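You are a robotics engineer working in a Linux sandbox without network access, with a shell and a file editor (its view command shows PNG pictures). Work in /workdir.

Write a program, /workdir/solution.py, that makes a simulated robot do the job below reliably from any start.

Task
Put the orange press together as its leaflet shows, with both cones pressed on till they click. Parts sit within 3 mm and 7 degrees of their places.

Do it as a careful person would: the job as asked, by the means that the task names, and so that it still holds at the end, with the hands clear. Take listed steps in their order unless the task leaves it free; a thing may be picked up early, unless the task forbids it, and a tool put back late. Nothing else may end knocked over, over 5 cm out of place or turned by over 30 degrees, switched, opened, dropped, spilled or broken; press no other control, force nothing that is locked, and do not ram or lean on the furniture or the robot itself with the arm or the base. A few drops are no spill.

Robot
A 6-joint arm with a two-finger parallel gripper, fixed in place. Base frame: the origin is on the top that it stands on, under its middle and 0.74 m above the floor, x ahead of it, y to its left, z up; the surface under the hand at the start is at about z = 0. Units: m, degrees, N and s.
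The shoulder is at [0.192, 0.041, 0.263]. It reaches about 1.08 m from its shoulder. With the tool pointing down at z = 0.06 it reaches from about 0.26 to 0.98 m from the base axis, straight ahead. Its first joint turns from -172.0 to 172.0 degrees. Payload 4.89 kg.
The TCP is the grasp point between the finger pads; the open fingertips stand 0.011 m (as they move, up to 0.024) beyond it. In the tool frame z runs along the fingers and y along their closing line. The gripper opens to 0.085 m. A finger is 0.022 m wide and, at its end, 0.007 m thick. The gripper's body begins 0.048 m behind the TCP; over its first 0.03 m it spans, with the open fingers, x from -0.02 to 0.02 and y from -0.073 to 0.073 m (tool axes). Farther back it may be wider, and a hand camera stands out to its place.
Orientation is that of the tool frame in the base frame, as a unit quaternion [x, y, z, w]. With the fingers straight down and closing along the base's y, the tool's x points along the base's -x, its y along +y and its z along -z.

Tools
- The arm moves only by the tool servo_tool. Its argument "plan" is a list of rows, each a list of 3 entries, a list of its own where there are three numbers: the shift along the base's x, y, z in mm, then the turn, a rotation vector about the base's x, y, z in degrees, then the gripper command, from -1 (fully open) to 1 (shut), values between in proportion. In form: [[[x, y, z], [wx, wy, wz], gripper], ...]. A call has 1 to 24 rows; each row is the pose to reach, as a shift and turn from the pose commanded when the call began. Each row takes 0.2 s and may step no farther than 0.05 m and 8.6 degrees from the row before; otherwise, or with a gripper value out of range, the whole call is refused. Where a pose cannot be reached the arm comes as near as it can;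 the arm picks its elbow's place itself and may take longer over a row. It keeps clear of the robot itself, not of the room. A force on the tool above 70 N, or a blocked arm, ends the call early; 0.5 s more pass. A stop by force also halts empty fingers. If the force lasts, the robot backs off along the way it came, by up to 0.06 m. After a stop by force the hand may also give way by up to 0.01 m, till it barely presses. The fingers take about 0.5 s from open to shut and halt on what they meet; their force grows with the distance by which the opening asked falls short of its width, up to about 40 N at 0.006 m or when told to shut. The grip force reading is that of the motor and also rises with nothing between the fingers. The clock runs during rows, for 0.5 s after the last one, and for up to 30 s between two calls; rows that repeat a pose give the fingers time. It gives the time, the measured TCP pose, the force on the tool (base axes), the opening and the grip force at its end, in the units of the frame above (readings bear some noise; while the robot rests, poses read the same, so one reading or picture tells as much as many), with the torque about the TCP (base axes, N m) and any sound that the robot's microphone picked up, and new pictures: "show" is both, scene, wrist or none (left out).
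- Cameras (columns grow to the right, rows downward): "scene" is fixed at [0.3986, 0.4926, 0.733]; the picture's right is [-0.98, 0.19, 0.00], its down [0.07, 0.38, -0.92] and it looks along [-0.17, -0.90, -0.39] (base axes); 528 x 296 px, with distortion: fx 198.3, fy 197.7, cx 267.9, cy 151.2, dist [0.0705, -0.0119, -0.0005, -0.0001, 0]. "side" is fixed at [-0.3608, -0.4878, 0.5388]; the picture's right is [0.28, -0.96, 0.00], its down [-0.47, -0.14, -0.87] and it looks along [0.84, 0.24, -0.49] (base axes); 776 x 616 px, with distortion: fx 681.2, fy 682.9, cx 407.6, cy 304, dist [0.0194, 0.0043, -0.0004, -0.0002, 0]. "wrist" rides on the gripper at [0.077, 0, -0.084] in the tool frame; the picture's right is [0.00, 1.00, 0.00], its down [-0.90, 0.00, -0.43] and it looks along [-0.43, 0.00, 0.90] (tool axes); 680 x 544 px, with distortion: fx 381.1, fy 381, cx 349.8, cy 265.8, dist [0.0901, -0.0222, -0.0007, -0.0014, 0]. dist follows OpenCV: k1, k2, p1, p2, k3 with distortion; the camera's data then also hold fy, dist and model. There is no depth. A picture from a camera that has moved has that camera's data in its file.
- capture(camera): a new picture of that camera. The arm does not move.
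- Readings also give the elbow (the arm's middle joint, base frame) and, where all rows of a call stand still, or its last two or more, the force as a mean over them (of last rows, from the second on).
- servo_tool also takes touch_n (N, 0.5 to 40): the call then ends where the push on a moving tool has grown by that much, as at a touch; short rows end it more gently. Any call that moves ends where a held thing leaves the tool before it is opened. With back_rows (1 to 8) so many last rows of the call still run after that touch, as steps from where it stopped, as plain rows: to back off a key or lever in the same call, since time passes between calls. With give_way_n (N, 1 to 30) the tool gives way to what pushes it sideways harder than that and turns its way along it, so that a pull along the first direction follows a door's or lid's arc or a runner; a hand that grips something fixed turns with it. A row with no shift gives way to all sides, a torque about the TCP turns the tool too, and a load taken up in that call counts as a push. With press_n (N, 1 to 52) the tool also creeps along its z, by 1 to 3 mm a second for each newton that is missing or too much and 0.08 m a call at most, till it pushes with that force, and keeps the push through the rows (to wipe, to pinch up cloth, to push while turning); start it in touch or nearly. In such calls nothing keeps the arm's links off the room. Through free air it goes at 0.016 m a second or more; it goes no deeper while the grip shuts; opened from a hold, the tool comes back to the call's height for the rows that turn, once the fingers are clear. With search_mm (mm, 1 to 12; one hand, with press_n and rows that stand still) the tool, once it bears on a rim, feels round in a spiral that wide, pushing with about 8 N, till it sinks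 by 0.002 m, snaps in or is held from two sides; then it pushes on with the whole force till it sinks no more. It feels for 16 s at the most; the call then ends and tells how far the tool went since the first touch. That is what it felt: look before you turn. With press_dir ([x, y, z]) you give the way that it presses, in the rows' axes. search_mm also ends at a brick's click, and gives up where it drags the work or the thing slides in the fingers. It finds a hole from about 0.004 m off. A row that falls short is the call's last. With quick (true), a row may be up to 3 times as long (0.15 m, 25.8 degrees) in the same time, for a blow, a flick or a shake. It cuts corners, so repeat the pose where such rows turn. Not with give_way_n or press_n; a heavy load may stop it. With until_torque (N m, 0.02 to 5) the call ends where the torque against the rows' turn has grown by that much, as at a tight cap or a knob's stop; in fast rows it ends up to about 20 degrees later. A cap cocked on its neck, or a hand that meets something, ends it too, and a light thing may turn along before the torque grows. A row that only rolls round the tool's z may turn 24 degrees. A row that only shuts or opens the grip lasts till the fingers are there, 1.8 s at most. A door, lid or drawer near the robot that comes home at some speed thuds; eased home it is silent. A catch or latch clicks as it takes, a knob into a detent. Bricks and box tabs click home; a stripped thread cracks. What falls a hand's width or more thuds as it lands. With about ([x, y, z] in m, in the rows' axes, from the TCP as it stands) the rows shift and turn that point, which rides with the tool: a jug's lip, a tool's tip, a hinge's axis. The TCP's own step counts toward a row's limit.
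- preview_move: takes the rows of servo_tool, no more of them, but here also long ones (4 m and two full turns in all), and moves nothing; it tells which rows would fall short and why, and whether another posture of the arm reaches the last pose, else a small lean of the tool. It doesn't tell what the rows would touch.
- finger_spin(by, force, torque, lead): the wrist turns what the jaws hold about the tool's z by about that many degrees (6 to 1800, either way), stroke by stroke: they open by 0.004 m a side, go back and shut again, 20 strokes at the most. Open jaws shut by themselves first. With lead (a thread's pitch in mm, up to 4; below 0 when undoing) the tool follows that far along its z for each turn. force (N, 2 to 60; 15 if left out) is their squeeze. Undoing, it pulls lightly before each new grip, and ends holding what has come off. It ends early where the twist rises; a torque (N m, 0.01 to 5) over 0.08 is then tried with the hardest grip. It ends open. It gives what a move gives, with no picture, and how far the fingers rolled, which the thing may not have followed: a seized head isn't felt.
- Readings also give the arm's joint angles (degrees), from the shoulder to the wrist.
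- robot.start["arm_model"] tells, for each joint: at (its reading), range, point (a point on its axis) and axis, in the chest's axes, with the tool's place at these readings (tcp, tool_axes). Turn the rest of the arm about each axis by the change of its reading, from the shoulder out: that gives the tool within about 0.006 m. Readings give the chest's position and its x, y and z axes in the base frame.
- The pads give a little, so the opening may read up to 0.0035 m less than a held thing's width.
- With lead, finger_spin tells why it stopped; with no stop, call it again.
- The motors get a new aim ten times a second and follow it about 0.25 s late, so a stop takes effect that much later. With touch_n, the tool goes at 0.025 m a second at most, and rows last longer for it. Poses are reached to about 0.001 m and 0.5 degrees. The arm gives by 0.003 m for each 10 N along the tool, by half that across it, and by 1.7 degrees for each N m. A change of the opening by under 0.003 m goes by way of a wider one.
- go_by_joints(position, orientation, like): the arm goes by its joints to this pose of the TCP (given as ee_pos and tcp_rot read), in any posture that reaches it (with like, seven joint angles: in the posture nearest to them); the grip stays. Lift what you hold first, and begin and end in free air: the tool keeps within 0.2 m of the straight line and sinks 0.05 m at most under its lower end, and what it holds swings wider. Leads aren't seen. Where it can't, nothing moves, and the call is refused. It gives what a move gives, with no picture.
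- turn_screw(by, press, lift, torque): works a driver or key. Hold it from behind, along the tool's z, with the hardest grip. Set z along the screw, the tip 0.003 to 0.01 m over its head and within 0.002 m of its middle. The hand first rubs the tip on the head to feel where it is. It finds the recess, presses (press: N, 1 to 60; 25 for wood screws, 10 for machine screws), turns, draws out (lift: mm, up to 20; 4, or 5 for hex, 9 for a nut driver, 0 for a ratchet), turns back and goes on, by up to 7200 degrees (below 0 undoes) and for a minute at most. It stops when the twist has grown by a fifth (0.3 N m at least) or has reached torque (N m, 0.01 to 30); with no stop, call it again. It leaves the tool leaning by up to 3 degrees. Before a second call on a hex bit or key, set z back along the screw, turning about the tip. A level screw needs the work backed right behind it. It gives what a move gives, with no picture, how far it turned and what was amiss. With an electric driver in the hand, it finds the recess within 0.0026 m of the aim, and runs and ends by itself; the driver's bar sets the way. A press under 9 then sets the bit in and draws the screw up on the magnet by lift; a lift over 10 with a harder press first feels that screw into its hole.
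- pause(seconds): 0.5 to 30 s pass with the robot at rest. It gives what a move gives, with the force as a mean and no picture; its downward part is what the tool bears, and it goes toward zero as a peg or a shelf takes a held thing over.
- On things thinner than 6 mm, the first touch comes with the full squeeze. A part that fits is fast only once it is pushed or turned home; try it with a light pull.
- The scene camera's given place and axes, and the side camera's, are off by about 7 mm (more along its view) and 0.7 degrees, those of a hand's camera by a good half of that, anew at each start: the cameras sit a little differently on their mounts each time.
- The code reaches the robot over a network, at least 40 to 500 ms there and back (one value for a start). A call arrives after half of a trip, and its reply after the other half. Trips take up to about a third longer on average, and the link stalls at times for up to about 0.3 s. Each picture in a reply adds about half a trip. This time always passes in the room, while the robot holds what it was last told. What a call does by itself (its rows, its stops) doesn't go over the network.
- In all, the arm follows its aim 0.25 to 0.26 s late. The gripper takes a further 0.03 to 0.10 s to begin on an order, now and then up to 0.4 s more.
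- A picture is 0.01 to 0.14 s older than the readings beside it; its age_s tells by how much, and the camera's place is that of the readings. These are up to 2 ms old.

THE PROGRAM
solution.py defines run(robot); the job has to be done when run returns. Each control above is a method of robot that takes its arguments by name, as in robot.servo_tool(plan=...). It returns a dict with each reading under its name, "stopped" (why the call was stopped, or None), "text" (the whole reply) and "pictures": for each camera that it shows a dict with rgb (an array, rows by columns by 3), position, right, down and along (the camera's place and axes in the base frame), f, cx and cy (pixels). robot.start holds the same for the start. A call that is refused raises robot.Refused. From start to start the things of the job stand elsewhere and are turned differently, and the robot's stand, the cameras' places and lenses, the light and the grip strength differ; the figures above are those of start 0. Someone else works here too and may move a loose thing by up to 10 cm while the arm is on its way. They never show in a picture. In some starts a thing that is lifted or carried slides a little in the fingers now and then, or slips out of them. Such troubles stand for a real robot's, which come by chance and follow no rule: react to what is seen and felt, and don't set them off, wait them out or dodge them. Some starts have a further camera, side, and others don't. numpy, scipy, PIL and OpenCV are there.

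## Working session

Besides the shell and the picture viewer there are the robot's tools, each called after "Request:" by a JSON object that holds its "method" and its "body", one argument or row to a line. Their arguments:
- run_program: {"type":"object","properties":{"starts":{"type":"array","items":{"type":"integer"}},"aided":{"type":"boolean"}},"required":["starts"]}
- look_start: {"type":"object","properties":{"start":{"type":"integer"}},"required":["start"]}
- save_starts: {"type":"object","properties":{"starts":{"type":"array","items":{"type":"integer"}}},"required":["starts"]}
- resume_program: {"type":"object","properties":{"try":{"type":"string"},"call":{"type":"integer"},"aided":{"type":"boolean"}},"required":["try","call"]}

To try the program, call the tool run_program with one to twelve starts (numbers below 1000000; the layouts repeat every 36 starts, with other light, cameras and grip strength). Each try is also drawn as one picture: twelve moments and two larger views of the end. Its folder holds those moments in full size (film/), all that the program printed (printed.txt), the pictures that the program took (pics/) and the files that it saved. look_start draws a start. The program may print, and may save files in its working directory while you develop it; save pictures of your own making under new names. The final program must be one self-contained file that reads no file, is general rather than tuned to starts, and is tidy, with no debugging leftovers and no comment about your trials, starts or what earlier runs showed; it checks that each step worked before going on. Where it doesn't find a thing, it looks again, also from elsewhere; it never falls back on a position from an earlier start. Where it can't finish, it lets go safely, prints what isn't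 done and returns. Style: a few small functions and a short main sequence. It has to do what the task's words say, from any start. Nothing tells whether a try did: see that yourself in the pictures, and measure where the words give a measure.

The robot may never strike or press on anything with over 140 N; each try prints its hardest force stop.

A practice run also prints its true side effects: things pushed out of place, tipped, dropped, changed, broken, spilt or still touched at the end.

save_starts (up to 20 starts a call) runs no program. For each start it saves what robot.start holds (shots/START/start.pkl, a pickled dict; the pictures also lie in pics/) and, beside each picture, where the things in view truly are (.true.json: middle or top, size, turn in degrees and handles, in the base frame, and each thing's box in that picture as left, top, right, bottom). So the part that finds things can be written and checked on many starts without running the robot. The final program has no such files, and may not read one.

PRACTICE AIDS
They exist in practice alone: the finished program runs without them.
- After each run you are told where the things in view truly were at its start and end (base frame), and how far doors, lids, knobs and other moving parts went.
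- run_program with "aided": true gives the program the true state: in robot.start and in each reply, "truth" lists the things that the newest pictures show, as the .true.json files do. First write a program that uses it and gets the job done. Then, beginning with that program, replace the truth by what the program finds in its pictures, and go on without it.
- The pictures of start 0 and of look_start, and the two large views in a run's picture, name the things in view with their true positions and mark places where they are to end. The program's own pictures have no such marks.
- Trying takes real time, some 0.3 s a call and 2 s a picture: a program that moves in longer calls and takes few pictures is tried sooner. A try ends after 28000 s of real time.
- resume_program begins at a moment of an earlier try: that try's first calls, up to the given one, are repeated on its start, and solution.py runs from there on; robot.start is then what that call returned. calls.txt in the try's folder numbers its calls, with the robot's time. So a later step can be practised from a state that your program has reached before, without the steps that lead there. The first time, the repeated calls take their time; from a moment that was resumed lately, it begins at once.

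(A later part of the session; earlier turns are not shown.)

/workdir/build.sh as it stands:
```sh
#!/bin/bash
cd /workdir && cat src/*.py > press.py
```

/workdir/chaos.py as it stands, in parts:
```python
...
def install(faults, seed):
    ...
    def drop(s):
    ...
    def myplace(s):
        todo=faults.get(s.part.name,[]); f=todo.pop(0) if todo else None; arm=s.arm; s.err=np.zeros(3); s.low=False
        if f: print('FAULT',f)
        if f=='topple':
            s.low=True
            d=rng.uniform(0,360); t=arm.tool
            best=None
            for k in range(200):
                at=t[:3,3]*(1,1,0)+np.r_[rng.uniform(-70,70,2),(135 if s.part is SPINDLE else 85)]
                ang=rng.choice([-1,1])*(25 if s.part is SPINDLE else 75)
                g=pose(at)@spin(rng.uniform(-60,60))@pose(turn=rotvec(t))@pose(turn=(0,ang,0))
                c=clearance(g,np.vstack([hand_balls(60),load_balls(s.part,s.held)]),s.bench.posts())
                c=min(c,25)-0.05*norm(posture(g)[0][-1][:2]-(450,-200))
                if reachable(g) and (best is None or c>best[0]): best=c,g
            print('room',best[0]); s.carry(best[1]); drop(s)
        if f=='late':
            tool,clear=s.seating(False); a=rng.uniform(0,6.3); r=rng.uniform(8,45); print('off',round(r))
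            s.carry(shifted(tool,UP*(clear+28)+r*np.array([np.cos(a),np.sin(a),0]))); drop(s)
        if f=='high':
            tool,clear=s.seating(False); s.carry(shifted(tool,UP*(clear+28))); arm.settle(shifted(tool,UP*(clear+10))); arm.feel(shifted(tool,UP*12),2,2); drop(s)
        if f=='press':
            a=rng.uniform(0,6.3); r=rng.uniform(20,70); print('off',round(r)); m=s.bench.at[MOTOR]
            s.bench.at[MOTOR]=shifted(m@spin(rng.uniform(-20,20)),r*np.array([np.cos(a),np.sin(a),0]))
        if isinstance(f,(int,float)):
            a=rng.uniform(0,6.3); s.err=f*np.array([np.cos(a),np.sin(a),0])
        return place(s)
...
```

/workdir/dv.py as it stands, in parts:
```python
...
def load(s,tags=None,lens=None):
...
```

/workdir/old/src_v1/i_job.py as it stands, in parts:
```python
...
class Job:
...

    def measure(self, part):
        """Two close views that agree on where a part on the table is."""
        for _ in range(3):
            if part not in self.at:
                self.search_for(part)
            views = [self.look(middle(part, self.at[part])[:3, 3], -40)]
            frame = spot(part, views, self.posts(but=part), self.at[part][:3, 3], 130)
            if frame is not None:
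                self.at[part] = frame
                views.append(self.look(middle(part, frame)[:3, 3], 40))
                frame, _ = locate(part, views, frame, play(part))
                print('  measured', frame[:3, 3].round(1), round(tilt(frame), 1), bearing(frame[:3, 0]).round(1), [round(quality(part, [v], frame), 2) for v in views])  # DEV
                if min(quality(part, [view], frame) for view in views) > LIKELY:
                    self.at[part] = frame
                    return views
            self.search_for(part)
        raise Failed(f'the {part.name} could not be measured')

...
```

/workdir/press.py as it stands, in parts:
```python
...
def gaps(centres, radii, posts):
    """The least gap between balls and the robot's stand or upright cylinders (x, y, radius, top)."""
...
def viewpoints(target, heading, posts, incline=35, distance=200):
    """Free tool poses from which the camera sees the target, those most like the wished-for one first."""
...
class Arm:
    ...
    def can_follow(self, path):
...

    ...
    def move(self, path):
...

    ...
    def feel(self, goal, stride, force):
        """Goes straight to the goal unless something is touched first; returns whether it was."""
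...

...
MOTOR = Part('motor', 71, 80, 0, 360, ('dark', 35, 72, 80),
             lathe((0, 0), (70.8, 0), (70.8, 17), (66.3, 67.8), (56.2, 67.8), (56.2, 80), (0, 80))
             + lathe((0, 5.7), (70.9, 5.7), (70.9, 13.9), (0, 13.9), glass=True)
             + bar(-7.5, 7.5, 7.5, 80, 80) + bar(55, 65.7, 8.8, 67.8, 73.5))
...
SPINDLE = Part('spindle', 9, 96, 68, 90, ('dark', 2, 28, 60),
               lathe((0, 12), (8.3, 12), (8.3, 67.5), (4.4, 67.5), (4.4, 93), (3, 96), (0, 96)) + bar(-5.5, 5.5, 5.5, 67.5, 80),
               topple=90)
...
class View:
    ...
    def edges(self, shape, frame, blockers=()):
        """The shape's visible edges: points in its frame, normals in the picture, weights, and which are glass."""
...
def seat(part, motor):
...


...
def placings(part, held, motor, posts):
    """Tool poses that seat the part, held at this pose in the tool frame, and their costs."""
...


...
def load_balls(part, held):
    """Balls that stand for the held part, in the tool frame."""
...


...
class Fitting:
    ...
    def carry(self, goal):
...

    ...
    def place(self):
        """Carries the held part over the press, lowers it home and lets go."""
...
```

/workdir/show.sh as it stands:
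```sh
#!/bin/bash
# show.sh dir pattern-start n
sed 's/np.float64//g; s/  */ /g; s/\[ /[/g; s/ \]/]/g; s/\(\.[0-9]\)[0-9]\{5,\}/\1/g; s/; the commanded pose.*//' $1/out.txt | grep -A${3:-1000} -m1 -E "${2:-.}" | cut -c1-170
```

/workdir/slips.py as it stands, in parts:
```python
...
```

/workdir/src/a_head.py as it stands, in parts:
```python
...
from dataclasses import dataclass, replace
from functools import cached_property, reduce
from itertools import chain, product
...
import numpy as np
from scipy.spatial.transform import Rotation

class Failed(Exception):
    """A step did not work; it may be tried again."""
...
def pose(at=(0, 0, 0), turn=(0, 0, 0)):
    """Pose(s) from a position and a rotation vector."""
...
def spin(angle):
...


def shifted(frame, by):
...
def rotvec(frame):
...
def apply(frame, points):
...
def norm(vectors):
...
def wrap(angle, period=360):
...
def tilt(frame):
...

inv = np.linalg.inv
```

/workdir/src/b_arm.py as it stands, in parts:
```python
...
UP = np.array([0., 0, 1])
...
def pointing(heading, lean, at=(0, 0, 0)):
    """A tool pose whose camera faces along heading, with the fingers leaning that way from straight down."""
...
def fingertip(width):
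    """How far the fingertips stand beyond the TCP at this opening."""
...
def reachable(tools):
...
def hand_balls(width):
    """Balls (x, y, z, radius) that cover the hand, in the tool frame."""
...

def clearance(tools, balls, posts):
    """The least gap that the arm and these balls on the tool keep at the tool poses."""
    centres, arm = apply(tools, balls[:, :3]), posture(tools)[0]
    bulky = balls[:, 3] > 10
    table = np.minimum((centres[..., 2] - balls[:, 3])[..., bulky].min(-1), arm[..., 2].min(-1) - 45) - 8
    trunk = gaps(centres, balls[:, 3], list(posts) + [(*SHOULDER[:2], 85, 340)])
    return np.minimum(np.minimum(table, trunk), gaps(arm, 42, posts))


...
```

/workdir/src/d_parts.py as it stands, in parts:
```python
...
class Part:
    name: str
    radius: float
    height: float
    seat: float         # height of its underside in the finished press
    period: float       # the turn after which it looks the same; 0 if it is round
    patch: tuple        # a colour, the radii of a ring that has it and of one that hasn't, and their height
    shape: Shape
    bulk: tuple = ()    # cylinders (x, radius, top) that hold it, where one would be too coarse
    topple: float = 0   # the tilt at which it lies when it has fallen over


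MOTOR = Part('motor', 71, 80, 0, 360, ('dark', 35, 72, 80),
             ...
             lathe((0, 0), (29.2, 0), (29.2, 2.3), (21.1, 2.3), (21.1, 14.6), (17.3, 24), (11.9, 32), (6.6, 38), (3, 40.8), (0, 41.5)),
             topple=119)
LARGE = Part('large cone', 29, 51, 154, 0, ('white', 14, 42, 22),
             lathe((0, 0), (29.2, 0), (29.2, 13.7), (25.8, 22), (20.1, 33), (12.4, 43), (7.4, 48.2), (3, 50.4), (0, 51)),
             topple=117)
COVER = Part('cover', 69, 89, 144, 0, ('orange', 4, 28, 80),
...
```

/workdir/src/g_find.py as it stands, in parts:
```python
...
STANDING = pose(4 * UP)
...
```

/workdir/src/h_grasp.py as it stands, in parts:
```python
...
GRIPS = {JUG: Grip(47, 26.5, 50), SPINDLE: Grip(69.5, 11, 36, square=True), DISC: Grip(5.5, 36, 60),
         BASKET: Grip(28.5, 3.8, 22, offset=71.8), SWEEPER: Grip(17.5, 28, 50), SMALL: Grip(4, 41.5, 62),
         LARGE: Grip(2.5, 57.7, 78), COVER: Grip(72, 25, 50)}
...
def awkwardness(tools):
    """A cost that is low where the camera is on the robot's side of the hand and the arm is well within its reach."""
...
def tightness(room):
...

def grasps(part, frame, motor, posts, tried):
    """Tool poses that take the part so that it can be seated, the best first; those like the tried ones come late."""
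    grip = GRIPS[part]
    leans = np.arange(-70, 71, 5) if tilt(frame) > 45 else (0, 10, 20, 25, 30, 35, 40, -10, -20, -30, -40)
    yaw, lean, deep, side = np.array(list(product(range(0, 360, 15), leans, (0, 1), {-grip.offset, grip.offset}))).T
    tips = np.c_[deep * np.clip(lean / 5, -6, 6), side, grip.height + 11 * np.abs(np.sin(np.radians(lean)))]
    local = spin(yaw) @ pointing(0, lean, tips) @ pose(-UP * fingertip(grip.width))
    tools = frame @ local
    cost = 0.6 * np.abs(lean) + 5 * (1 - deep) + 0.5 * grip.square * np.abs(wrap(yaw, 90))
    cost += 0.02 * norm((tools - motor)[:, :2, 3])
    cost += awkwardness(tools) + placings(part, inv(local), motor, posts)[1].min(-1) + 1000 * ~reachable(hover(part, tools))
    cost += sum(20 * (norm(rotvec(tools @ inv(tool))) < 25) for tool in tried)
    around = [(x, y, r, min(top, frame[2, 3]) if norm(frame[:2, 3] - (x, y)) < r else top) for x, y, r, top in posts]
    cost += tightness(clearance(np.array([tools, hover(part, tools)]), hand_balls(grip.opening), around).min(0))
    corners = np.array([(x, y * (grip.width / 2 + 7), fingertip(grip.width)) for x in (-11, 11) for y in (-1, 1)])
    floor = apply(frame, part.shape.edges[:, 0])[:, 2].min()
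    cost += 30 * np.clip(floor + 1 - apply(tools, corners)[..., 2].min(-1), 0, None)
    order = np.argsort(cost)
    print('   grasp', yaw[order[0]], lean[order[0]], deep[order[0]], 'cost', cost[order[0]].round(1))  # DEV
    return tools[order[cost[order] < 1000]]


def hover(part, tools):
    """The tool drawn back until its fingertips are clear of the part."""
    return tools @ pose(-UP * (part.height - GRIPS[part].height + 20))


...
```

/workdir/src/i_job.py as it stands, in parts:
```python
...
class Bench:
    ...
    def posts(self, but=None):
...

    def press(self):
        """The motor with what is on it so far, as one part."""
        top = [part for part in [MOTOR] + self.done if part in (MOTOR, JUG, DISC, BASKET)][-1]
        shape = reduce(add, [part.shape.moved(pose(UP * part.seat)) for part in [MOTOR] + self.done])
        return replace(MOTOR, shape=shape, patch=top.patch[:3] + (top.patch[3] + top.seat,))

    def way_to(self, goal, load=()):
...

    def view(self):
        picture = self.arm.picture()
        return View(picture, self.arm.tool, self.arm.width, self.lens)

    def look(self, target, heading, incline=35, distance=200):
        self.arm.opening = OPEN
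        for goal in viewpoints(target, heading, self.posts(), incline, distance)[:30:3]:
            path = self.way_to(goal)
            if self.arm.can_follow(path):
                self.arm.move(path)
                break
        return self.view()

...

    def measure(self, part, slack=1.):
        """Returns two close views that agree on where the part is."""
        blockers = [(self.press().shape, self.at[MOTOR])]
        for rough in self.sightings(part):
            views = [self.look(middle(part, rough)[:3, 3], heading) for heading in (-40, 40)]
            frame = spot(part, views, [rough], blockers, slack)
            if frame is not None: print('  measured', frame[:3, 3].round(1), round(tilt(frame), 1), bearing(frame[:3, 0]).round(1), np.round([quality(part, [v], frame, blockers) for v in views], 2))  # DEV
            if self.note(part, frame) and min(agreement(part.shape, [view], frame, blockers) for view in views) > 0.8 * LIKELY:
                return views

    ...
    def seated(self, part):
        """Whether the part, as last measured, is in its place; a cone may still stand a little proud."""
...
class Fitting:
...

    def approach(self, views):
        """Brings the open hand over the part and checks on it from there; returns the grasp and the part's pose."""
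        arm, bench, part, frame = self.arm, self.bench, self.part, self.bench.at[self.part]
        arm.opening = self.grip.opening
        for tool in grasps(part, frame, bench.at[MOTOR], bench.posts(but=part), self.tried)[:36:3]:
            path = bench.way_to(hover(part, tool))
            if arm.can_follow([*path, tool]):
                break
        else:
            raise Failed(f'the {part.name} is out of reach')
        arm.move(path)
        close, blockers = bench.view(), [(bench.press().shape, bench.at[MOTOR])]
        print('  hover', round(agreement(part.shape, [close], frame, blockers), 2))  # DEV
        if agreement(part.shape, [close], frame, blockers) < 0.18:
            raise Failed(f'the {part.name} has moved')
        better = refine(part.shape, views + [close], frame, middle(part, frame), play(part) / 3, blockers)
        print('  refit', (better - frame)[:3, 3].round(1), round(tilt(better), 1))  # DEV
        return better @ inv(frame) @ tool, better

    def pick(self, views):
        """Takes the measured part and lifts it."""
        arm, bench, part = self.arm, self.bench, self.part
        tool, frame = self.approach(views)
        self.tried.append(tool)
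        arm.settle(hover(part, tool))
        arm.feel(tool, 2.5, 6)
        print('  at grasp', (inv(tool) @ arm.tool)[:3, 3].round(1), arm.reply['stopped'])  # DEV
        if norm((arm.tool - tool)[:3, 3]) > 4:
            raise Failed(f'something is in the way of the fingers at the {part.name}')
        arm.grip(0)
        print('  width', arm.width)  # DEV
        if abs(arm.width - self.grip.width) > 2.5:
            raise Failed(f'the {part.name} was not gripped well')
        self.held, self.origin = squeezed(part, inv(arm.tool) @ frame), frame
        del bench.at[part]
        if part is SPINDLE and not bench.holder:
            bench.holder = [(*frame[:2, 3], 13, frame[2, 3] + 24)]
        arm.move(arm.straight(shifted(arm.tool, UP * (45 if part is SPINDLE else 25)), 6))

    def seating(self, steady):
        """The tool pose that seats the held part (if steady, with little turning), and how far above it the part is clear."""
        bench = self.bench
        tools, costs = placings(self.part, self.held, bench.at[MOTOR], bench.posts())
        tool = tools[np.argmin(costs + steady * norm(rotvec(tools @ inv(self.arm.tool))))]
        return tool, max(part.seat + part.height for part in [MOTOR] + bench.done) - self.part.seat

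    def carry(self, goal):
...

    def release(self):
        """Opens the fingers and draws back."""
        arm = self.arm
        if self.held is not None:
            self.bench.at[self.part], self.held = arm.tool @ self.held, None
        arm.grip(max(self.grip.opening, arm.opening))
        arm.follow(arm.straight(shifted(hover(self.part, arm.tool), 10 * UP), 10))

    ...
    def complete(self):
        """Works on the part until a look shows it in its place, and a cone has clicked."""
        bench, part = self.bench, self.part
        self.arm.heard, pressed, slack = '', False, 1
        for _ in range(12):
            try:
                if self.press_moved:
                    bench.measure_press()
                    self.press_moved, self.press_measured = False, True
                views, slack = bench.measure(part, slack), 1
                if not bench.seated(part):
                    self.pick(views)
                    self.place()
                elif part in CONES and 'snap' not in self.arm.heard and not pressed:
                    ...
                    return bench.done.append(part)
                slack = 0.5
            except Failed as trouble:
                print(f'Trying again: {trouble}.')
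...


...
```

```bash
cd /workdir && ls runs/020_start59; cat > sm.py <<'E'
"""Compact summary of dev runs: troubles, worst check, forces."""
import sys,re,numpy as np
for d in sys.argv[1:]:
    part='survey'; ev=[]; worst=0; wt=0; spots={}; t=''; low=[]
    for l in open(d+'/out.txt'):
        l=re.sub(r'np.float64','',l.strip()); nums=lambda s:[float(x) for x in re.findall(r'-?\d+\.?\d*(?:e-?\d+)?',s)]
        if l.startswith('=='): part=l[3:8]
        elif l.startswith('Trying'): ev.append(part+':'+('SLIP' if 'left the tool' in l else l[14:60]))
        elif l.startswith(('wriggled','clicked','FAULT')): ev.append(part+':'+l.split()[0])
        elif l.startswith('check'):
            v=nums(l); worst=max(worst,np.linalg.norm(v[:3])); wt=max(wt,v[3],abs(v[4]))
        elif l.startswith('in hand'):
            v=nums(l)
            if np.abs(v[:3]).max()>2.5 or np.abs(v[3:6]).max()>4: ev.append(f'{part}:slid{np.abs(v[:3]).max():.0f}/{np.abs(v[3:6]).max():.0f}q{v[6]}')
        elif l.startswith('measured'):
            v=nums(l)
            if min(v[-2:])<0.36: low.append(f'{part}{min(v[-2:])}')
        elif l.startswith(('Stopped','Trace')): ev.append(l[:90])
        elif l.startswith('real'): t=l
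    print(d[5:],t,'worst %.1f/%.1f'%(worst,wt),ev,'lowq',low)
E
python3 sm.py runs/020*
```

```text
calls.txt
film
film.png
log
out.txt
pics
printed.txt
solution.py
020_start59 real 579 cpu 79 worst 2.1/3.4 ['spind:slid5/12q0.25', 'baske:the basket has moved.', 'small:slid2/8q0.35'] lowq []
020_start63 real 529 cpu 68 worst 1.2/1.0 ['spind:slid1/14q0.22', 'cover:slid4/1q0.29'] lowq []
020_start65 real 548 cpu 69 worst 1.3/1.4 ['jug 6:slid12/20q0.45', 'jug 6:the fingers are empty.', 'small:slid2/5q0.5'] lowq ['pulp 0.35', 'large0.16', 'cover0.21']
020_start71 real 515 cpu 68 worst 1.0/4.7 [] lowq ['spind0.32']
```

Request:
{"method": "run_program", "body": {
  "starts": [36,40,41,42,44,45]
}}

```text
start 36: the program ran to its end; ended at 613 s after 332 calls; force stops 0; side effects: pressed on wally- with the arm or base; picture: runs/021_start36/film.png
truly, at the start (base frame, m): press motor middle [0.53, -0.334, 0.04], turned 180.0 degrees; juice jug middle [0.752, -0.166, 0.042], turned 76.0 degrees; drive spindle middle [0.375, -0.249, 0.056], turned 180.0 degrees; pulp disc middle [0.873, -0.407, 0.019], turned -179.0 degrees; strainer basket middle [0.337, -0.455, 0.027], turned 155.0 degrees; pulp sweeper middle [0.701, -0.375, 0.021], turned 68.0 degrees; dust cover middle [0.195, -0.264, 0.053], turned 180.0 degrees; small cone middle [0.122, -0.504, 0.025], turned 80.0 degrees; large cone middle [1.056, -0.326, 0.026], turned -35.0 degrees; parts board middle [0.275, -0.334, 0.016], turned 180.0 degrees
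truly, at the end (base frame, m): press motor middle [0.53, -0.334, 0.04], turned 180.0 degrees; juice jug middle [0.511, -0.334, 0.104], turned -180.0 degrees; drive spindle middle [0.53, -0.334, 0.116], turned 180.0 degrees; pulp disc middle [0.53, -0.334, 0.123], turned 180.0 degrees; strainer basket middle [0.53, -0.334, 0.136], turned -175.0 degrees; pulp sweeper middle [0.53, -0.334, 0.137], turned 90.0 degrees; dust cover middle [0.195, -0.264, 0.053], turned 180.0 degrees; small cone middle [0.512, -0.525, 0.017], turned -28.0 degrees; large cone middle [1.056, -0.326, 0.026], turned -35.0 degrees; parts board middle [0.275, -0.334, 0.016], turned 180.0 degrees

start 40: the program ran to its end; ended at 598 s after 327 calls; force stops 0; side effects: none; picture: runs/021_start40/film.png
truly, at the start (base frame, m): press motor middle [0.525, -0.225, 0.04], turned 5.0 degrees; juice jug middle [0.748, -0.205, 0.044], turned 126.0 degrees; drive spindle middle [0.367, -0.252, 0.056], turned -178.0 degrees; pulp disc middle [0.95, -0.373, 0.018], turned 70.0 degrees; strainer basket middle [0.39, -0.457, 0.027], turned 86.0 degrees; pulp sweeper middle [0.71, -0.419, 0.021], turned -160.0 degrees; dust cover middle [0.187, -0.273, 0.053], turned -178.0 degrees; small cone middle [0.223, -0.5, 0.026], turned -38.0 degrees; large cone middle [0.929, -0.232, 0.034], turned -105.0 degrees
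truly, at the end (base frame, m): press motor middle [0.525, -0.225, 0.04], turned 5.0 degrees; juice jug middle [0.543, -0.224, 0.104], turned 5.0 degrees; drive spindle middle [0.525, -0.226, 0.116], turned -175.0 degrees; pulp disc middle [0.525, -0.226, 0.123], turned 65.0 degrees; strainer basket middle [0.525, -0.225, 0.136], turned 120.0 degrees; pulp sweeper middle [0.524, -0.226, 0.137], turned -175.0 degrees; dust cover middle [0.525, -0.225, 0.188], turned -144.0 degrees; small cone middle [0.525, -0.226, 0.171], turned -4.0 degrees; large cone middle [0.525, -0.226, 0.179], turned -130.0 degrees; parts board middle [0.27, -0.341, 0.016], turned -178.0 degrees

start 41: the program ran to its end; ended at 619 s after 310 calls; force stops 0; side effects: none; picture: runs/021_start41/film.png
truly, at the start (base frame, m): press motor middle [0.485, -0.373, 0.04], turned 87.0 degrees; juice jug middle [0.693, -0.168, 0.042], turned 49.0 degrees; drive spindle middle [0.331, -0.271, 0.056], turned 176.0 degrees; pulp disc middle [0.825, -0.414, 0.019], turned -180.0 degrees; strainer basket middle [0.281, -0.51, 0.026], turned -108.0 degrees; pulp sweeper middle [0.66, -0.419, 0.021], turned -160.0 degrees; dust cover middle [0.151, -0.275, 0.053], turned 176.0 degrees; small cone middle [0.268, -0.355, 0.029], turned -149.0 degrees; large cone middle [0.984, -0.338, 0.026], turned 177.0 degrees; parts board middle [0.226, -0.35, 0.016], turned 176.0 degrees
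truly, at the end (base frame, m): press motor middle [0.485, -0.373, 0.04], turned 87.0 degrees; juice jug middle [0.486, -0.355, 0.104], turned 87.0 degrees; drive spindle middle [0.485, -0.373, 0.116], turned 177.0 degrees; pulp disc middle [0.485, -0.373, 0.123], turned 177.0 degrees; strainer basket middle [0.485, -0.373, 0.136], turned -80.0 degrees; pulp sweeper middle [0.486, -0.373, 0.137], turned 178.0 degrees; dust cover middle [0.485, -0.373, 0.188], turned -156.0 degrees; small cone middle [0.485, -0.373, 0.171], turned -121.0 degrees; large cone middle [0.485, -0.373, 0.179], turned 144.0 degrees; parts board middle [0.226, -0.35, 0.016], turned 176.0 degrees

start 42: the program ran to its end; ended at 577 s after 311 calls; force stops 0; side effects: none; picture: runs/021_start42/film.png
truly, at the start (base frame, m): press motor middle [0.53, -0.244, 0.04], turned -95.0 degrees; juice jug middle [0.737, -0.265, 0.044], turned 177.0 degrees; drive spindle middle [0.375, -0.272, 0.056], turned 178.0 degrees; pulp disc middle [0.948, -0.4, 0.019], turned -171.0 degrees; strainer basket middle [0.444, -0.539, 0.024], turned 113.0 degrees; pulp sweeper middle [0.713, -0.419, 0.021], turned -163.0 degrees; dust cover middle [0.195, -0.281, 0.053], turned 178.0 degrees; small cone middle [0.184, -0.468, 0.029], turned 42.0 degrees; large cone middle [0.88, -0.258, 0.034], turned 155.0 degrees; parts board middle [0.272, -0.354, 0.016], turned 178.0 degrees
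truly, at the end (base frame, m): press motor middle [0.53, -0.244, 0.04], turned -95.0 degrees; juice jug middle [0.528, -0.262, 0.104], turned -95.0 degrees; drive spindle middle [0.53, -0.244, 0.116], turned 176.0 degrees; pulp disc middle [0.53, -0.243, 0.123], turned 176.0 degrees; strainer basket middle [0.53, -0.243, 0.136], turned 139.0 degrees; pulp sweeper middle [0.53, -0.244, 0.137], turned 176.0 degrees; dust cover middle [0.53, -0.244, 0.188], turned -157.0 degrees; small cone middle [0.53, -0.244, 0.171], turned 98.0 degrees; large cone middle [0.53, -0.244, 0.179], turned 153.0 degrees; parts board middle [0.272, -0.354, 0.016], turned 178.0 degrees

start 44: the program ran to its end; ended at 593 s after 324 calls; force stops 0; side effects: none; picture: runs/021_start44/film.png
truly, at the start (base frame, m): press motor middle [0.53, -0.334, 0.04], turned 180.0 degrees; juice jug middle [0.746, -0.187, 0.044], turned 32.0 degrees; drive spindle middle [0.372, -0.269, 0.056], turned 175.0 degrees; pulp disc middle [0.877, -0.409, 0.019], turned 175.0 degrees; strainer basket middle [0.333, -0.417, 0.027], turned 175.0 degrees; pulp sweeper middle [0.712, -0.4, 0.021], turned -165.0 degrees; dust cover middle [0.192, -0.267, 0.053], turned 175.0 degrees; small cone middle [0.182, -0.477, 0.029], turned -66.0 degrees; large cone middle [0.981, -0.304, 0.03], turned 46.0 degrees
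truly, at the end (base frame, m): press motor middle [0.53, -0.334, 0.04], turned -180.0 degrees; juice jug middle [0.512, -0.334, 0.104], turned -180.0 degrees; drive spindle middle [0.53, -0.334, 0.116], turned -180.0 degrees; pulp disc middle [0.53, -0.334, 0.123], turned 150.0 degrees; strainer basket middle [0.53, -0.335, 0.136], turned 175.0 degrees; pulp sweeper middle [0.53, -0.333, 0.137], turned -180.0 degrees; dust cover middle [0.53, -0.334, 0.188], turned -155.0 degrees; small cone middle [0.53, -0.334, 0.171], turned -36.0 degrees; large cone middle [0.53, -0.334, 0.179], turned 16.0 degrees; parts board middle [0.265, -0.344, 0.016], turned 175.0 degrees

start 45: the program ran to its end; ended at 568 s after 299 calls; force stops 0; side effects: none; picture: runs/021_start45/film.png
truly, at the start (base frame, m): press motor middle [0.48, -0.284, 0.04], turned 180.0 degrees; juice jug middle [0.676, -0.195, 0.044], turned -179.0 degrees; drive spindle middle [0.317, -0.22, 0.056], turned 179.0 degrees; pulp disc middle [0.907, -0.282, 0.017], turned 146.0 degrees; strainer basket middle [0.096, -0.389, 0.027], turned -90.0 degrees; pulp sweeper middle [0.663, -0.35, 0.021], turned -159.0 degrees; dust cover middle [0.285, -0.399, 0.053], turned -33.0 degrees; small cone middle [0.259, -0.119, 0.021], turned -169.0 degrees; large cone middle [0.851, -0.148, 0.034], turned 91.0 degrees; parts board middle [0.216, -0.304, 0.016], turned 179.0 degrees
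truly, at the end (base frame, m): press motor middle [0.48, -0.284, 0.04], turned 180.0 degrees; juice jug middle [0.462, -0.284, 0.104], turned 180.0 degrees; drive spindle middle [0.48, -0.284, 0.116], turned 180.0 degrees; pulp disc middle [0.481, -0.284, 0.123], turned 120.0 degrees; strainer basket middle [0.48, -0.284, 0.136], turned -31.0 degrees; pulp sweeper middle [0.481, -0.284, 0.137], turned -180.0 degrees; dust cover middle [0.481, -0.284, 0.188], turned -3.0 degrees; small cone middle [0.481, -0.284, 0.171], turned -169.0 degrees; large cone middle [0.481, -0.284, 0.179], turned 60.0 degrees; parts board middle [0.216, -0.304, 0.016], turned 179.0 degrees
```

```bash
cd /workdir && python3 sm.py runs/021*; python3 slips.py runs/020* runs/021*; ./show.sh runs/021_start36 "== small" 60
```

```text
021_start36 real 659 cpu 101 worst 0.9/0.5 ['small:the fingers are empty.', 'small:the arm stopped on its way: stopped in row 10:', 'small:the arm stopped on its way: stopped in row 10:', 'small:the arm stopped on its way: stopped in row 10:', 'small:the arm stopped on its way: stopped in row 10:', 'small:the arm stopped on its way: stopped in row 10:', 'small:the arm stopped on its way: stopped in row 10:', 'small:the arm stopped on its way: stopped in row 10:', 'small:the arm stopped on its way: stopped in row 10:', 'small:the arm stopped on its way: stopped in row 10:', 'small:the arm stopped on its way: stopped in row 10:', 'small:the arm stopped on its way: stopped in row 10:', 'Stopped: the small cone could not be put on. Not in place: small cone, large cone, cover'] lowq []
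021_start40 real 682 cpu 95 worst 1.9/2.7 ['jug 6:the fingers are empty.'] lowq []
021_start41 real 672 cpu 92 worst 1.0/0.7 ['small:slid3/8q0.53', 'cover:slid1/8q0.41'] lowq []
021_start42 real 660 cpu 93 worst 1.0/1.2 ['large:the large cone has moved.'] lowq []
021_start44 real 666 cpu 98 worst 1.2/0.7 ['pulp :the pulp disc has moved.', 'small:slid3/5q0.49', 'cover:slid4/1q0.28'] lowq []
021_start45 real 659 cpu 90 worst 1.2/0.9 ['large:slid3/2q0.5'] lowq []
runs/020_start65 55 jug t since grip 13.0 at [504.4 -17.5 169.8] grip at [259.6 -42.5  77.8] w 0.0001 None [None, None] stopped in row 4: th
runs/021_start36 207 small cone t since grip 6.8 at [ 386.2 -443.7  224.2] grip at [ 121.4 -506.6   31.4] w 0.0001 thud [None, None] stopped in row 20: t
runs/021_start40 53 jug t since grip 4.3 at [ 716.3 -225.8  194.6] grip at [ 759.1 -220.5   80.9] w 0.0 None [None, None] stopped in row 9: th
== small cone 383.2
 spot small cone [121. -500. 8.] [121.8 -501.2 4.8] 8.6 0.6
 measured [121.8 -501.2 4.8] 8.6 -0.1 [0.56 0.6]
 grasp 270 0 1 cost 8.9
 hover 0.56
 refit [-0.1 -0.2 0.1] 8.1
 at grasp [-1.6 0.5 0.] None
 width 42.1
Trying again: the fingers are empty.
 spot small cone [385. -441. 197.] [384.9 -450.1 195.6] 3.4 0.01
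 spot small cone [512. -504. 31.] [513.8 -509.2 26.6] 121.4 0.61
 spot small cone [514. -509. 27.] [513.8 -507.7 27.7] 121.8 0.61
 measured [513.8 -507.7 27.7] 121.8 78.2 [0.62 0.55]
 grasp 15 65 0 cost 67.3
Trying again: the arm stopped on its way: stopped in row 10: the arm was blocked (hand on something outside)
 spot small cone [514. -508. 28.] [513.8 -507.7 27.7] 121.7 0.61
 measured [513.8 -507.7 27.7] 121.7 78.2 [0.59 0.58]
 grasp 15 65 0 cost 67.1
Trying again: the arm stopped on its way: stopped in row 10: the arm was blocked (hand on something outside)
 spot small cone [514. -508. 28.] [514.1 -507.7 27.6] 121.8 0.61
 measured [514.1 -507.7 27.6] 121.8 78.2 [0.61 0.55]
 grasp 15 65 0 cost 67.4
Trying again: the arm stopped on its way: stopped in row 10: the arm was blocked (hand on something outside)
 spot small cone [514. -508. 28.] [513.9 -507.6 27.6] 121.8 0.62
 measured [513.9 -507.6 27.6] 121.8 78.2 [0.61 0.58]
 grasp 15 65 0 cost 67.3
Trying again: the arm stopped on its way: stopped in row 10: the arm was blocked (hand on something outside)
 spot small cone [514. -508. 28.] [513.8 -507.6 27.7] 121.8 0.6
 measured [513.8 -507.6 27.7] 121.8 78.2 [0.59 0.56]
 grasp 15 65 0 cost 67.2
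Trying again: the arm stopped on its way: stopped in row 10: the arm was blocked (hand on something outside)
 spot small cone [514. -508. 28.] [513.7 -507.7 27.9] 121.7 0.58
 measured [513.7 -507.7 27.9] 121.7 78.2 [0.59 0.53]
 grasp 15 65 0 cost 66.7
Trying again: the arm stopped on its way: stopped in row 10: the arm was blocked (hand on something outside)
 spot small cone [514. -508. 28.] [514. -507.6 27.8] 121.8 0.61
 measured [514. -507.6 27.8] 121.8 78.2 [0.61 0.56]
 grasp 15 65 0 cost 66.9
Trying again: the arm stopped on its way: stopped in row 10: the arm was blocked (hand on something outside)
 spot small cone [514. -508. 28.] [513.9 -507.7 27.8] 121.7 0.61
 measured [513.9 -507.7 27.8] 121.7 78.2 [0.61 0.56]
 grasp 15 65 0 cost 66.9
Trying again: the arm stopped on its way: stopped in row 10: the arm was blocked (hand on something outside)
 spot small cone [514. -508. 28.] [513.8 -507.7 27.8] 121.8 0.6
 measured [513.8 -507.7 27.8] 121.8 78.2 [0.6 0.56]
 grasp 15 65 0 cost 66.9
Trying again: the arm stopped on its way: stopped in row 10: the arm was blocked (hand on something outside)
 spot small cone [514. -508. 28.] [514.1 -507.5 27.6] 121.7 0.62
 measured [514.1 -507.5 27.6] 121.7 78.2 [0.61 0.58]
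 grasp 15 65 0 cost 67.3
Trying again: the arm stopped on its way: stopped in row 10: the arm was blocked (hand on something outside)
 spot small cone [514. -508. 28.] [514.1 -507.6 27.2] 122.0 0.62
 measured [514.1 -507.6 27.2] 122.0 78.2 [0.63 0.57]
 grasp 15 65 0 cost 68.5
Trying again: the arm stopped on its way: stopped in row 10: the arm was blocked (hand on something outside)
Stopped: the small cone could not be put on. Not in place: small cone, large cone, cover
real 659 cpu 101
```

```bash
cd /workdir && python3 - <<'E'
import pickle
s=pickle.load(open('shots/0/start.pkl','rb'))
for j in s['arm_model']['joints'] if 'joints' in s['arm_model'] else [s['arm_model']]: print(j)
E
python3 - <<'E'
def sub(f,a,b):
    s=open(f).read(); assert s.count(a)==1,(f,a,s.count(a)); open(f,'w').write(s.replace(a,b))
f='/workdir/src/b_arm.py'
sub(f,'''def clearance(tools''','''def fence(points, margin=110, radius=1e6):
    """Huge posts that enclose the points and the robot, with a margin."""
    corners = np.vstack([np.array(points)[:, :2], 300 * spin(np.arange(0, 360, 45))[:, :2, 0]])
    return [(x * (margin + radius - offset), y * (margin + radius - offset), radius, 1000)
            for x, y, offset in ConvexHull(corners).equations]


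def clearance(tools''')
sub('/workdir/src/a_head.py','from scipy.spatial.transform','from scipy.spatial import ConvexHull\nfrom scipy.spatial.transform')
f='/workdir/src/d_parts.py'
sub(f,'''    topple: float = 0   # the tilt at which it lies when it has fallen over
''','''    topple: float = 0   # the tilt at which it lies when it has fallen over
    rights: float = 0   # a tilt from which it falls back on its foot
''')
sub(f,'topple=119)','topple=119, rights=25)')
sub(f,'topple=117)','topple=117, rights=20)')
f='/workdir/src/h_grasp.py'
s=open(f).read(); a=s.index('def grasps('); b=s.index('def hover(')
s=s[:a]+'''def standings(part, held, spots, posts):
    """Tool poses that stand the part, held at this pose in the tool frame, on one of the spots, and their costs."""
    grip = GRIPS[part]
    spot, heading, lean = map(np.array, zip(*product(spots, range(0, 360, 15), range(-90, 91, 5))))
    tools = pointing(heading, lean, spot * (1, 1, 0) + UP * (grip.height + 27)) @ pose(-UP * fingertip(grip.width))
    askew = np.degrees(np.arccos(np.clip(held[..., :3, 2] @ tools[:, 2, :3].T, -1, 1)))
    cost = 0.3 * np.abs(lean) + awkwardness(tools) + tightness(clearance(tools, hand_balls(grip.opening), posts))
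    return tools, cost + 2 * np.clip(askew - part.rights, 0, None)


def grasps(part, frame, ends, posts, tried):
    """Tool poses that take the part so that it can be brought to its ends, the best first; those like the tried ones come late."""
    grip = GRIPS[part]
    leans = np.arange(-105, 106, 5) if lies(frame) else (0, 10, 20, 25, 30, 35, 40, -10, -20, -30, -40)
    yaw, lean, deep, side = np.array(list(product(range(0, 360, 15), leans, (0, 1), {-grip.offset, grip.offset}))).T
    rise = 11 * np.abs(np.sin(np.radians(lean))) + 0.35 * np.clip(np.abs(lean) - 90, 0, None)
    tips = np.c_[deep * np.clip(lean / 5, -6, 6), side, grip.height + rise]
    local = spin(yaw) @ pointing(0, lean, tips) @ pose(-UP * fingertip(grip.width))
    tools = frame @ local
    cost = 0.6 * (180 - tilt(tools)) + 5 * (1 - deep) + 0.5 * grip.square * np.abs(wrap(yaw, 90))
    cost += awkwardness(tools) + ends(inv(local))[1].min(-1) + 1000 * ~reachable(hover(part, tools))
    cost += sum(20 * (norm(rotvec(tools @ inv(tool))) < 25) for tool in tried)
    around = [(x, y, r, min(top, frame[2, 3]) if norm(frame[:2, 3] - (x, y)) < r else top) for x, y, r, top in posts]
    cost += tightness(clearance(np.array([tools, hover(part, tools)]), hand_balls(grip.opening), around).min(0))
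    corners = np.array([(x, y * (grip.width / 2 + 7), fingertip(grip.width)) for x in (-11, 11) for y in (-1, 1)])
    floor = apply(frame, part.shape.edges[:, 0])[:, 2].min()
    cost += 30 * np.clip(floor + 1 - apply(tools, corners)[..., 2].min(-1), 0, None)
    order = np.argsort(cost)
    print('   grasp', yaw[order[0]], lean[order[0]], deep[order[0]], 'cost', cost[order[0]].round(1))  # DEV
    return tools[order[cost[order] < 1000]]


'''+s[b:]
open(f,'w').write(s)
E
grep -n "tilt(.*> 45" src/*.py
```

```text
{'at': [-72.88, 2.97, 0.0, 107.57, 110.55, 90.0, -72.88], 'range': [[-170.0, 170.0], [-95.0, 112.0], [0.0, 0.0], [2.0, 164.0], [-66.0, 273.0], [-170.0, 170.0], [-175.0, 175.0]], 'point': [[0.06, 0.0, 0.0], [0.1919, 0.0406, 0.0], [0.1919, 0.0406, 0.0], [0.0732, -0.019, 0.4245], [0.1812, -0.3698, 0.2869], [0.3026, -0.3324, 0.2869], [0.332, -0.428, 0.1869]], 'axis': [[0.0, 0.0, 1.0], [0.9557, 0.2944, 0.0], [0.0, 0.0, 0.0], [0.9557, 0.2944, 0.0], [-0.9557, -0.2944, 0.0], [-0.2944, 0.9557, -0.0001], [0.0, -0.0001, -1.0]], 'slides': [False, False, False, False, False, False, False], 'tcp': [0.332, -0.428, 0.0449], 'tool_axes': [[-1.0, 0.0, 0.0], [0.0, 1.0, -0.0001], [0.0, -0.0001, -1.0]]}
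src/g_find.py:24:    yaws = np.arange(0, 360 if tilt(stance) > 45 else 90 if part is SWEEPER else 1, 10)
src/g_find.py:63:            yield best_of(part, views, pose(place) @ spin(np.arange(0, 360 if tilt(ways[way]) > 45 else 1, 6)) @ ways[way])
```

```bash
cd /workdir && python3 - <<'E'
def sub(f,a,b,n=1):
    s=open(f).read(); assert s.count(a)==n,(f,a,s.count(a)); open(f,'w').write(s.replace(a,b))
sub('src/a_head.py','''

inv = np''','''

def lies(frame):
    return tilt(frame) > 45


inv = np''')
sub('src/g_find.py','tilt(stance) > 45','lies(stance)'); sub('src/g_find.py','tilt(ways[way]) > 45','lies(ways[way])')
f='src/i_job.py'
sub(f,'''    def press(self):''','''    def room(self, but=None):
        """The posts, and a fence around where things have been seen: walls may stand beyond it."""
        seen = [*self.stood.values(), *(frame[:3, 3] for frame in self.at.values())]
        return self.posts(but) + (fence(seen) if self.stood else [])

    def press(self):''')
sub(f,'''    def view(self):''','''    def plan(self, tools, over=np.copy, load=()):
        """The first of the tool poses that the arm can reach, and the way to the pose over it."""
        for tool in tools:
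            path = self.way_to(over(tool), load)
            if self.arm.can_follow([*path, tool]):
                return tool, path
        raise Failed('the hand cannot get there')

    def view(self):''')
sub(f,'''        for goal in viewpoints(target, heading, self.posts(), incline, distance)[:30:3]:
            path = self.way_to(goal)
            if self.arm.can_follow(path):
                self.arm.move(path)
                break
''','''        self.arm.move(self.plan(viewpoints(target, heading, self.room(), incline, distance)[:30:3])[1])
''')
sub(f,'def measure(self, part, slack=1.):','def measure(self, part):')
sub(f,'''            frame = spot(part, views, [rough], blockers, slack)
''','''            placed = norm((rough - seat(part, self.at[MOTOR]))[:3, 3]) < 10
            frame = spot(part, views, [rough], blockers, 0.5 if placed else 1)
''')
sub(f,'''    def approach(self, views):''','''    def ends(self, held):
        """Tool poses at which to let go of the part, and their costs: in its seat or, if it lay, upright on a free spot."""
        bench, part = self.bench, self.part
        if not lies(self.origin):
            return placings(part, held, bench.at[MOTOR], bench.posts(but=part))
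        spots = [spot for spot in bench.stood.values() if gaps(spot[None], 50, bench.posts(but=part)) > 0]
        return standings(part, held, spots or [self.origin[:3, 3]], bench.room(but=part))

    def approach(self, views):''')
sub(f,'''        arm, bench, part, frame = self.arm, self.bench, self.part, self.bench.at[self.part]
        arm.opening = self.grip.opening
        for tool in grasps(part, frame, bench.at[MOTOR], bench.posts(but=part), self.tried)[:36:3]:
            path = bench.way_to(hover(part, tool))
            if arm.can_follow([*path, tool]):
                break
        else:
            raise Failed(f'the {part.name} is out of reach')
        arm.move(path)
''','''        arm, bench, part, frame = self.arm, self.bench, self.part, self.origin
        arm.opening = self.grip.opening
        tool, path = bench.plan(grasps(part, frame, self.ends, bench.room(but=part), self.tried)[:36:3], partial(hover, part))
        self.tried.append(tool)
        arm.move(path)
''')
sub(f,'''        tool, frame = self.approach(views)
        self.tried.append(tool)
''','''        self.origin = bench.at[part]
        tool, frame = self.approach(views)
''')
sub(f,'''        bench = self.bench
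        tools, costs = placings(self.part, self.held, bench.at[MOTOR], bench.posts())
        tool = tools[np.argmin(costs + steady * norm(rotvec(tools @ inv(self.arm.tool))))]
        return tool, max(part.seat + part.height for part in [MOTOR] + bench.done) - self.part.seat
''','''        tools, costs = self.ends(self.held)
        tool = tools[np.argmin(costs + steady * norm(rotvec(tools @ inv(self.arm.tool))))]
        return tool, max(part.seat + part.height for part in [MOTOR] + self.bench.done) - self.part.seat
''')
sub(f,'''    def release(self):
        """Opens the fingers and draws back."""''','''    def stand_up(self):
        """Sets the held part down on its foot."""
        tools, costs = self.ends(self.held)
        tool, path = self.bench.plan(tools[np.argsort(costs)[:12]], partial(shifted, by=35 * UP), load_balls(self.part, self.held))
        print('  stand at', tool[:3, 3].round(), 'lean', round(180 - tilt(tool)), 'askew', round(tilt(tool @ self.held)), 'cost', costs.min().round())  # DEV
        self.arm.move(path)
        self.arm.feel(shifted(tool, -30 * UP), 1.5, 3)
        print('  stood', (self.arm.tool @ self.held)[:3, 3].round(1), self.arm.reply['stopped'], self.arm.reply['wrist_force'])  # DEV
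        self.release()
        self.bench.at[self.part] = shifted(STANDING, self.bench.at[self.part][:3, 3] * (1, 1, 0))

    def release(self):
        """Opens the fingers and draws back."""''')
sub(f,"self.arm.heard, pressed, slack = '', False, 1","self.arm.heard, pressed = '', False")
sub(f,"views, slack = bench.measure(part, slack), 1","views = bench.measure(part)")
sub(f,'''                if not bench.seated(part):
                    self.pick(views)
''','''                if lies(bench.at[part]):
                    self.pick(views)
                    self.stand_up()
                elif not bench.seated(part):
                    self.pick(views)
''')
sub(f,"                slack = 0.5\n","")
sub('src/a_head.py','cached_property, reduce','cached_property, partial, reduce')
E
./build.sh; python3 -c "import press"; grep -n "" runs/021_start36/calls.txt | sed -n 200,215p | cut -c1-150
```

```text
200:200 399.9 s servo_tool
201:201 401.1 s servo_tool
202:202 401.9 s servo_tool
203:203 406.6 s servo_tool
204:204 408.0 s servo_tool
205:205 409.6 s servo_tool
206:206 411.2 s servo_tool
207:207 416.4 s servo_tool
208:208 417.6 s servo_tool
209:209 419.7 s servo_tool
210:210 420.1 s preview_move
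211:211 422.1 s servo_tool
212:212 423.2 s servo_tool
213:213 423.7 s preview_move
214:214 426.6 s servo_tool
215:215 427.6 s servo_tool
```

```bash
cd /workdir && python3 - <<'E'
s=open('chaos.py').read()
a=s.index("            s.low=True\n"); b=s.index("        if f=='late'")
s=s[:a]+'''            s.low=True; b=s.bench; o=b.stood[s.part]; m=b.at[MOTOR][:3,3]
            for k in range(3000):
                at=(o+(m-o)*rng.uniform(0,0.8))*(1,1,0)+np.r_[rng.uniform(-90,90,2),(rng.uniform(125,150) if s.part is SPINDLE else rng.uniform(60,110))]
                g=pointing(rng.uniform(0,360),rng.choice([-1,1])*(25 if s.part is SPINDLE else rng.uniform(68,85)),at)
                c=clearance(np.array([g,shifted(hover(s.part,g),UP*15)]),np.vstack([hand_balls(70),load_balls(s.part,s.held)]),b.room()).min()
                if c>15 and reachable(g) and reachable(hover(s.part,g)) and gaps(at[None]*(1,1,0),40,b.posts())>0 and arm.can_follow(b.way_to(g,load_balls(s.part,s.held))): break
            else: print('no topple pose'); return place(s)
            print('topple at',at.round()); s.carry(g); drop(s)
'''+s[b:]
open('chaos.py','w').write(s)
E
cat > faults.json <<'E'
{"37": {"small cone":["topple","topple","topple"],"large cone":["topple","topple","topple"]},
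 "38": {"spindle":["topple","topple"],"small cone":["topple","topple"],"large cone":["topple","topple"]},
 "39": {"spindle":["topple","topple"],"small cone":["topple","topple"],"large cone":["topple","topple"]}}
E
```

```text
(no output)
```

Request:
{"method": "run_program", "body": {
  "starts": [36,37,38,39]
}}

```text
start 36: the program ran to its end; ended at 552 s after 286 calls; force stops 0; side effects: none; picture: runs/022_start36/film.png
truly, at the start (base frame, m): press motor middle [0.53, -0.334, 0.04], turned 180.0 degrees; juice jug middle [0.752, -0.166, 0.042], turned 76.0 degrees; drive spindle middle [0.375, -0.249, 0.056], turned 180.0 degrees; pulp disc middle [0.873, -0.407, 0.019], turned -179.0 degrees; strainer basket middle [0.337, -0.455, 0.027], turned 155.0 degrees; pulp sweeper middle [0.701, -0.375, 0.021], turned 68.0 degrees; dust cover middle [0.195, -0.264, 0.053], turned 180.0 degrees; small cone middle [0.122, -0.504, 0.025], turned 80.0 degrees; large cone middle [1.056, -0.326, 0.026], turned -35.0 degrees; parts board middle [0.275, -0.334, 0.016], turned 180.0 degrees
truly, at the end (base frame, m): press motor middle [0.53, -0.334, 0.04], turned -180.0 degrees; juice jug middle [0.512, -0.334, 0.104], turned 180.0 degrees; drive spindle middle [0.53, -0.334, 0.116], turned -180.0 degrees; pulp disc middle [0.529, -0.334, 0.123], turned -180.0 degrees; strainer basket middle [0.529, -0.334, 0.136], turned -175.0 degrees; pulp sweeper middle [0.53, -0.334, 0.137], turned 90.0 degrees; dust cover middle [0.53, -0.334, 0.188], turned -150.0 degrees; small cone middle [0.53, -0.334, 0.171], turned 136.0 degrees; large cone middle [0.53, -0.334, 0.179], turned -65.0 degrees; parts board middle [0.275, -0.334,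 0.016], turned 180.0 degrees

start 37: the program ran to its end; ended at 522 s after 357 calls; force stops 0; side effects: none; picture: runs/022_start37/film.png
truly, at the start (base frame, m): press motor middle [0.536, -0.343, 0.04], turned 172.0 degrees; juice jug middle [0.772, -0.152, 0.042], turned -179.0 degrees; drive spindle middle [0.365, -0.267, 0.056], turned -179.0 degrees; pulp disc middle [0.925, -0.369, 0.019], turned -40.0 degrees; strainer basket middle [0.345, -0.533, 0.024], turned -84.0 degrees; pulp sweeper middle [0.737, -0.387, 0.021], turned 165.0 degrees; dust cover middle [0.271, -0.269, 0.053], turned 93.0 degrees; small cone middle [0.094, -0.512, 0.025], turned 158.0 degrees; large cone middle [0.931, -0.187, 0.034], turned -8.0 degrees; parts board middle [0.267, -0.353, 0.016], turned -179.0 degrees
truly, at the end (base frame, m): press motor middle [0.536, -0.343, 0.04], turned 172.0 degrees; juice jug middle [0.518, -0.34, 0.104], turned 172.0 degrees; drive spindle middle [0.536, -0.343, 0.116], turned 172.0 degrees; pulp disc middle [0.536, -0.342, 0.123], turned -38.0 degrees; strainer basket middle [0.536, -0.343, 0.136], turned -61.0 degrees; pulp sweeper middle [0.537, -0.343, 0.137], turned 172.0 degrees; dust cover middle [0.271, -0.269, 0.053], turned 93.0 degrees; small cone middle [0.392, -0.454, 0.025], turned 82.0 degrees; large cone middle [0.931, -0.187, 0.034], turned -8.0 degrees; parts board middle [0.266, -0.353, 0.016], turned -179.0 degrees

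start 38: the program ran to its end; ended at 368 s after 190 calls; force stops 0; side effects: none; picture: runs/022_start38/film.png
truly, at the start (base frame, m): press motor middle [0.534, -0.342, 0.04], turned -179.0 degrees; juice jug middle [0.539, -0.138, 0.036], turned 80.0 degrees; drive spindle middle [0.366, -0.266, 0.056], turned -180.0 degrees; pulp disc middle [0.875, -0.414, 0.019], turned 180.0 degrees; strainer basket middle [0.341, -0.417, 0.027], turned -180.0 degrees; pulp sweeper middle [0.758, -0.205, 0.021], turned -82.0 degrees; dust cover middle [0.325, -0.166, 0.05], turned 86.0 degrees; small cone middle [0.195, -0.49, 0.029], turned 17.0 degrees; large cone middle [0.928, -0.187, 0.032], turned -136.0 degrees; parts board middle [0.266, -0.351, 0.016], turned -180.0 degrees
truly, at the end (base frame, m): press motor middle [0.534, -0.342, 0.04], turned -179.0 degrees; juice jug middle [0.515, -0.341, 0.104], turned -179.0 degrees; drive spindle middle [0.397, -0.238, 0.016], turned 93.0 degrees; pulp disc middle [0.875, -0.414, 0.019], turned 180.0 degrees; strainer basket middle [0.341, -0.417, 0.027], turned -180.0 degrees; pulp sweeper middle [0.758, -0.205, 0.021], turned -82.0 degrees; dust cover middle [0.325, -0.166, 0.05], turned 86.0 degrees; small cone middle [0.195, -0.49, 0.029], turned 17.0 degrees; large cone middle [0.928, -0.187, 0.032], turned -136.0 degrees; parts board middle [0.266, -0.351, 0.016], turned -180.0 degrees

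start 39: the program ran to its end; ended at 494 s after 235 calls; force stops 0; side effects: none; picture: runs/022_start39/film.png
truly, at the start (base frame, m): press motor middle [0.535, -0.232, 0.04], turned 175.0 degrees; juice jug middle [0.748, -0.249, 0.044], turned -159.0 degrees; drive spindle middle [0.378, -0.277, 0.056], turned 180.0 degrees; pulp disc middle [0.882, -0.417, 0.019], turned -179.0 degrees; strainer basket middle [0.352, -0.428, 0.027], turned 180.0 degrees; pulp sweeper middle [0.717, -0.425, 0.021], turned -159.0 degrees; dust cover middle [0.198, -0.291, 0.053], turned 180.0 degrees; small cone middle [0.312, -0.293, 0.029], turned 178.0 degrees; large cone middle [0.924, -0.252, 0.034], turned -6.0 degrees; parts board middle [0.79, -0.338, 0.004], turned -179.0 degrees; orange press leaflet middle [0.79, -0.58, 0.133], turned -179.0 degrees; parts board middle [0.277, -0.362, 0.016], turned 180.0 degrees
truly, at the end (base frame, m): press motor middle [0.535, -0.232, 0.04], turned 175.0 degrees; juice jug middle [0.516, -0.23, 0.104], turned 174.0 degrees; drive spindle middle [0.4, -0.184, 0.009], turned 76.0 degrees; pulp disc middle [0.882, -0.417, 0.019], turned -179.0 degrees; strainer basket middle [0.352, -0.428, 0.027], turned 180.0 degrees; pulp sweeper middle [0.717, -0.425, 0.021], turned -159.0 degrees; dust cover middle [0.198, -0.291, 0.053], turned 180.0 degrees; small cone middle [0.312, -0.293, 0.029], turned 178.0 degrees; large cone middle [0.924, -0.252, 0.034], turned -6.0 degrees; parts board middle [0.277, -0.362, 0.016], turned 180.0 degrees
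```

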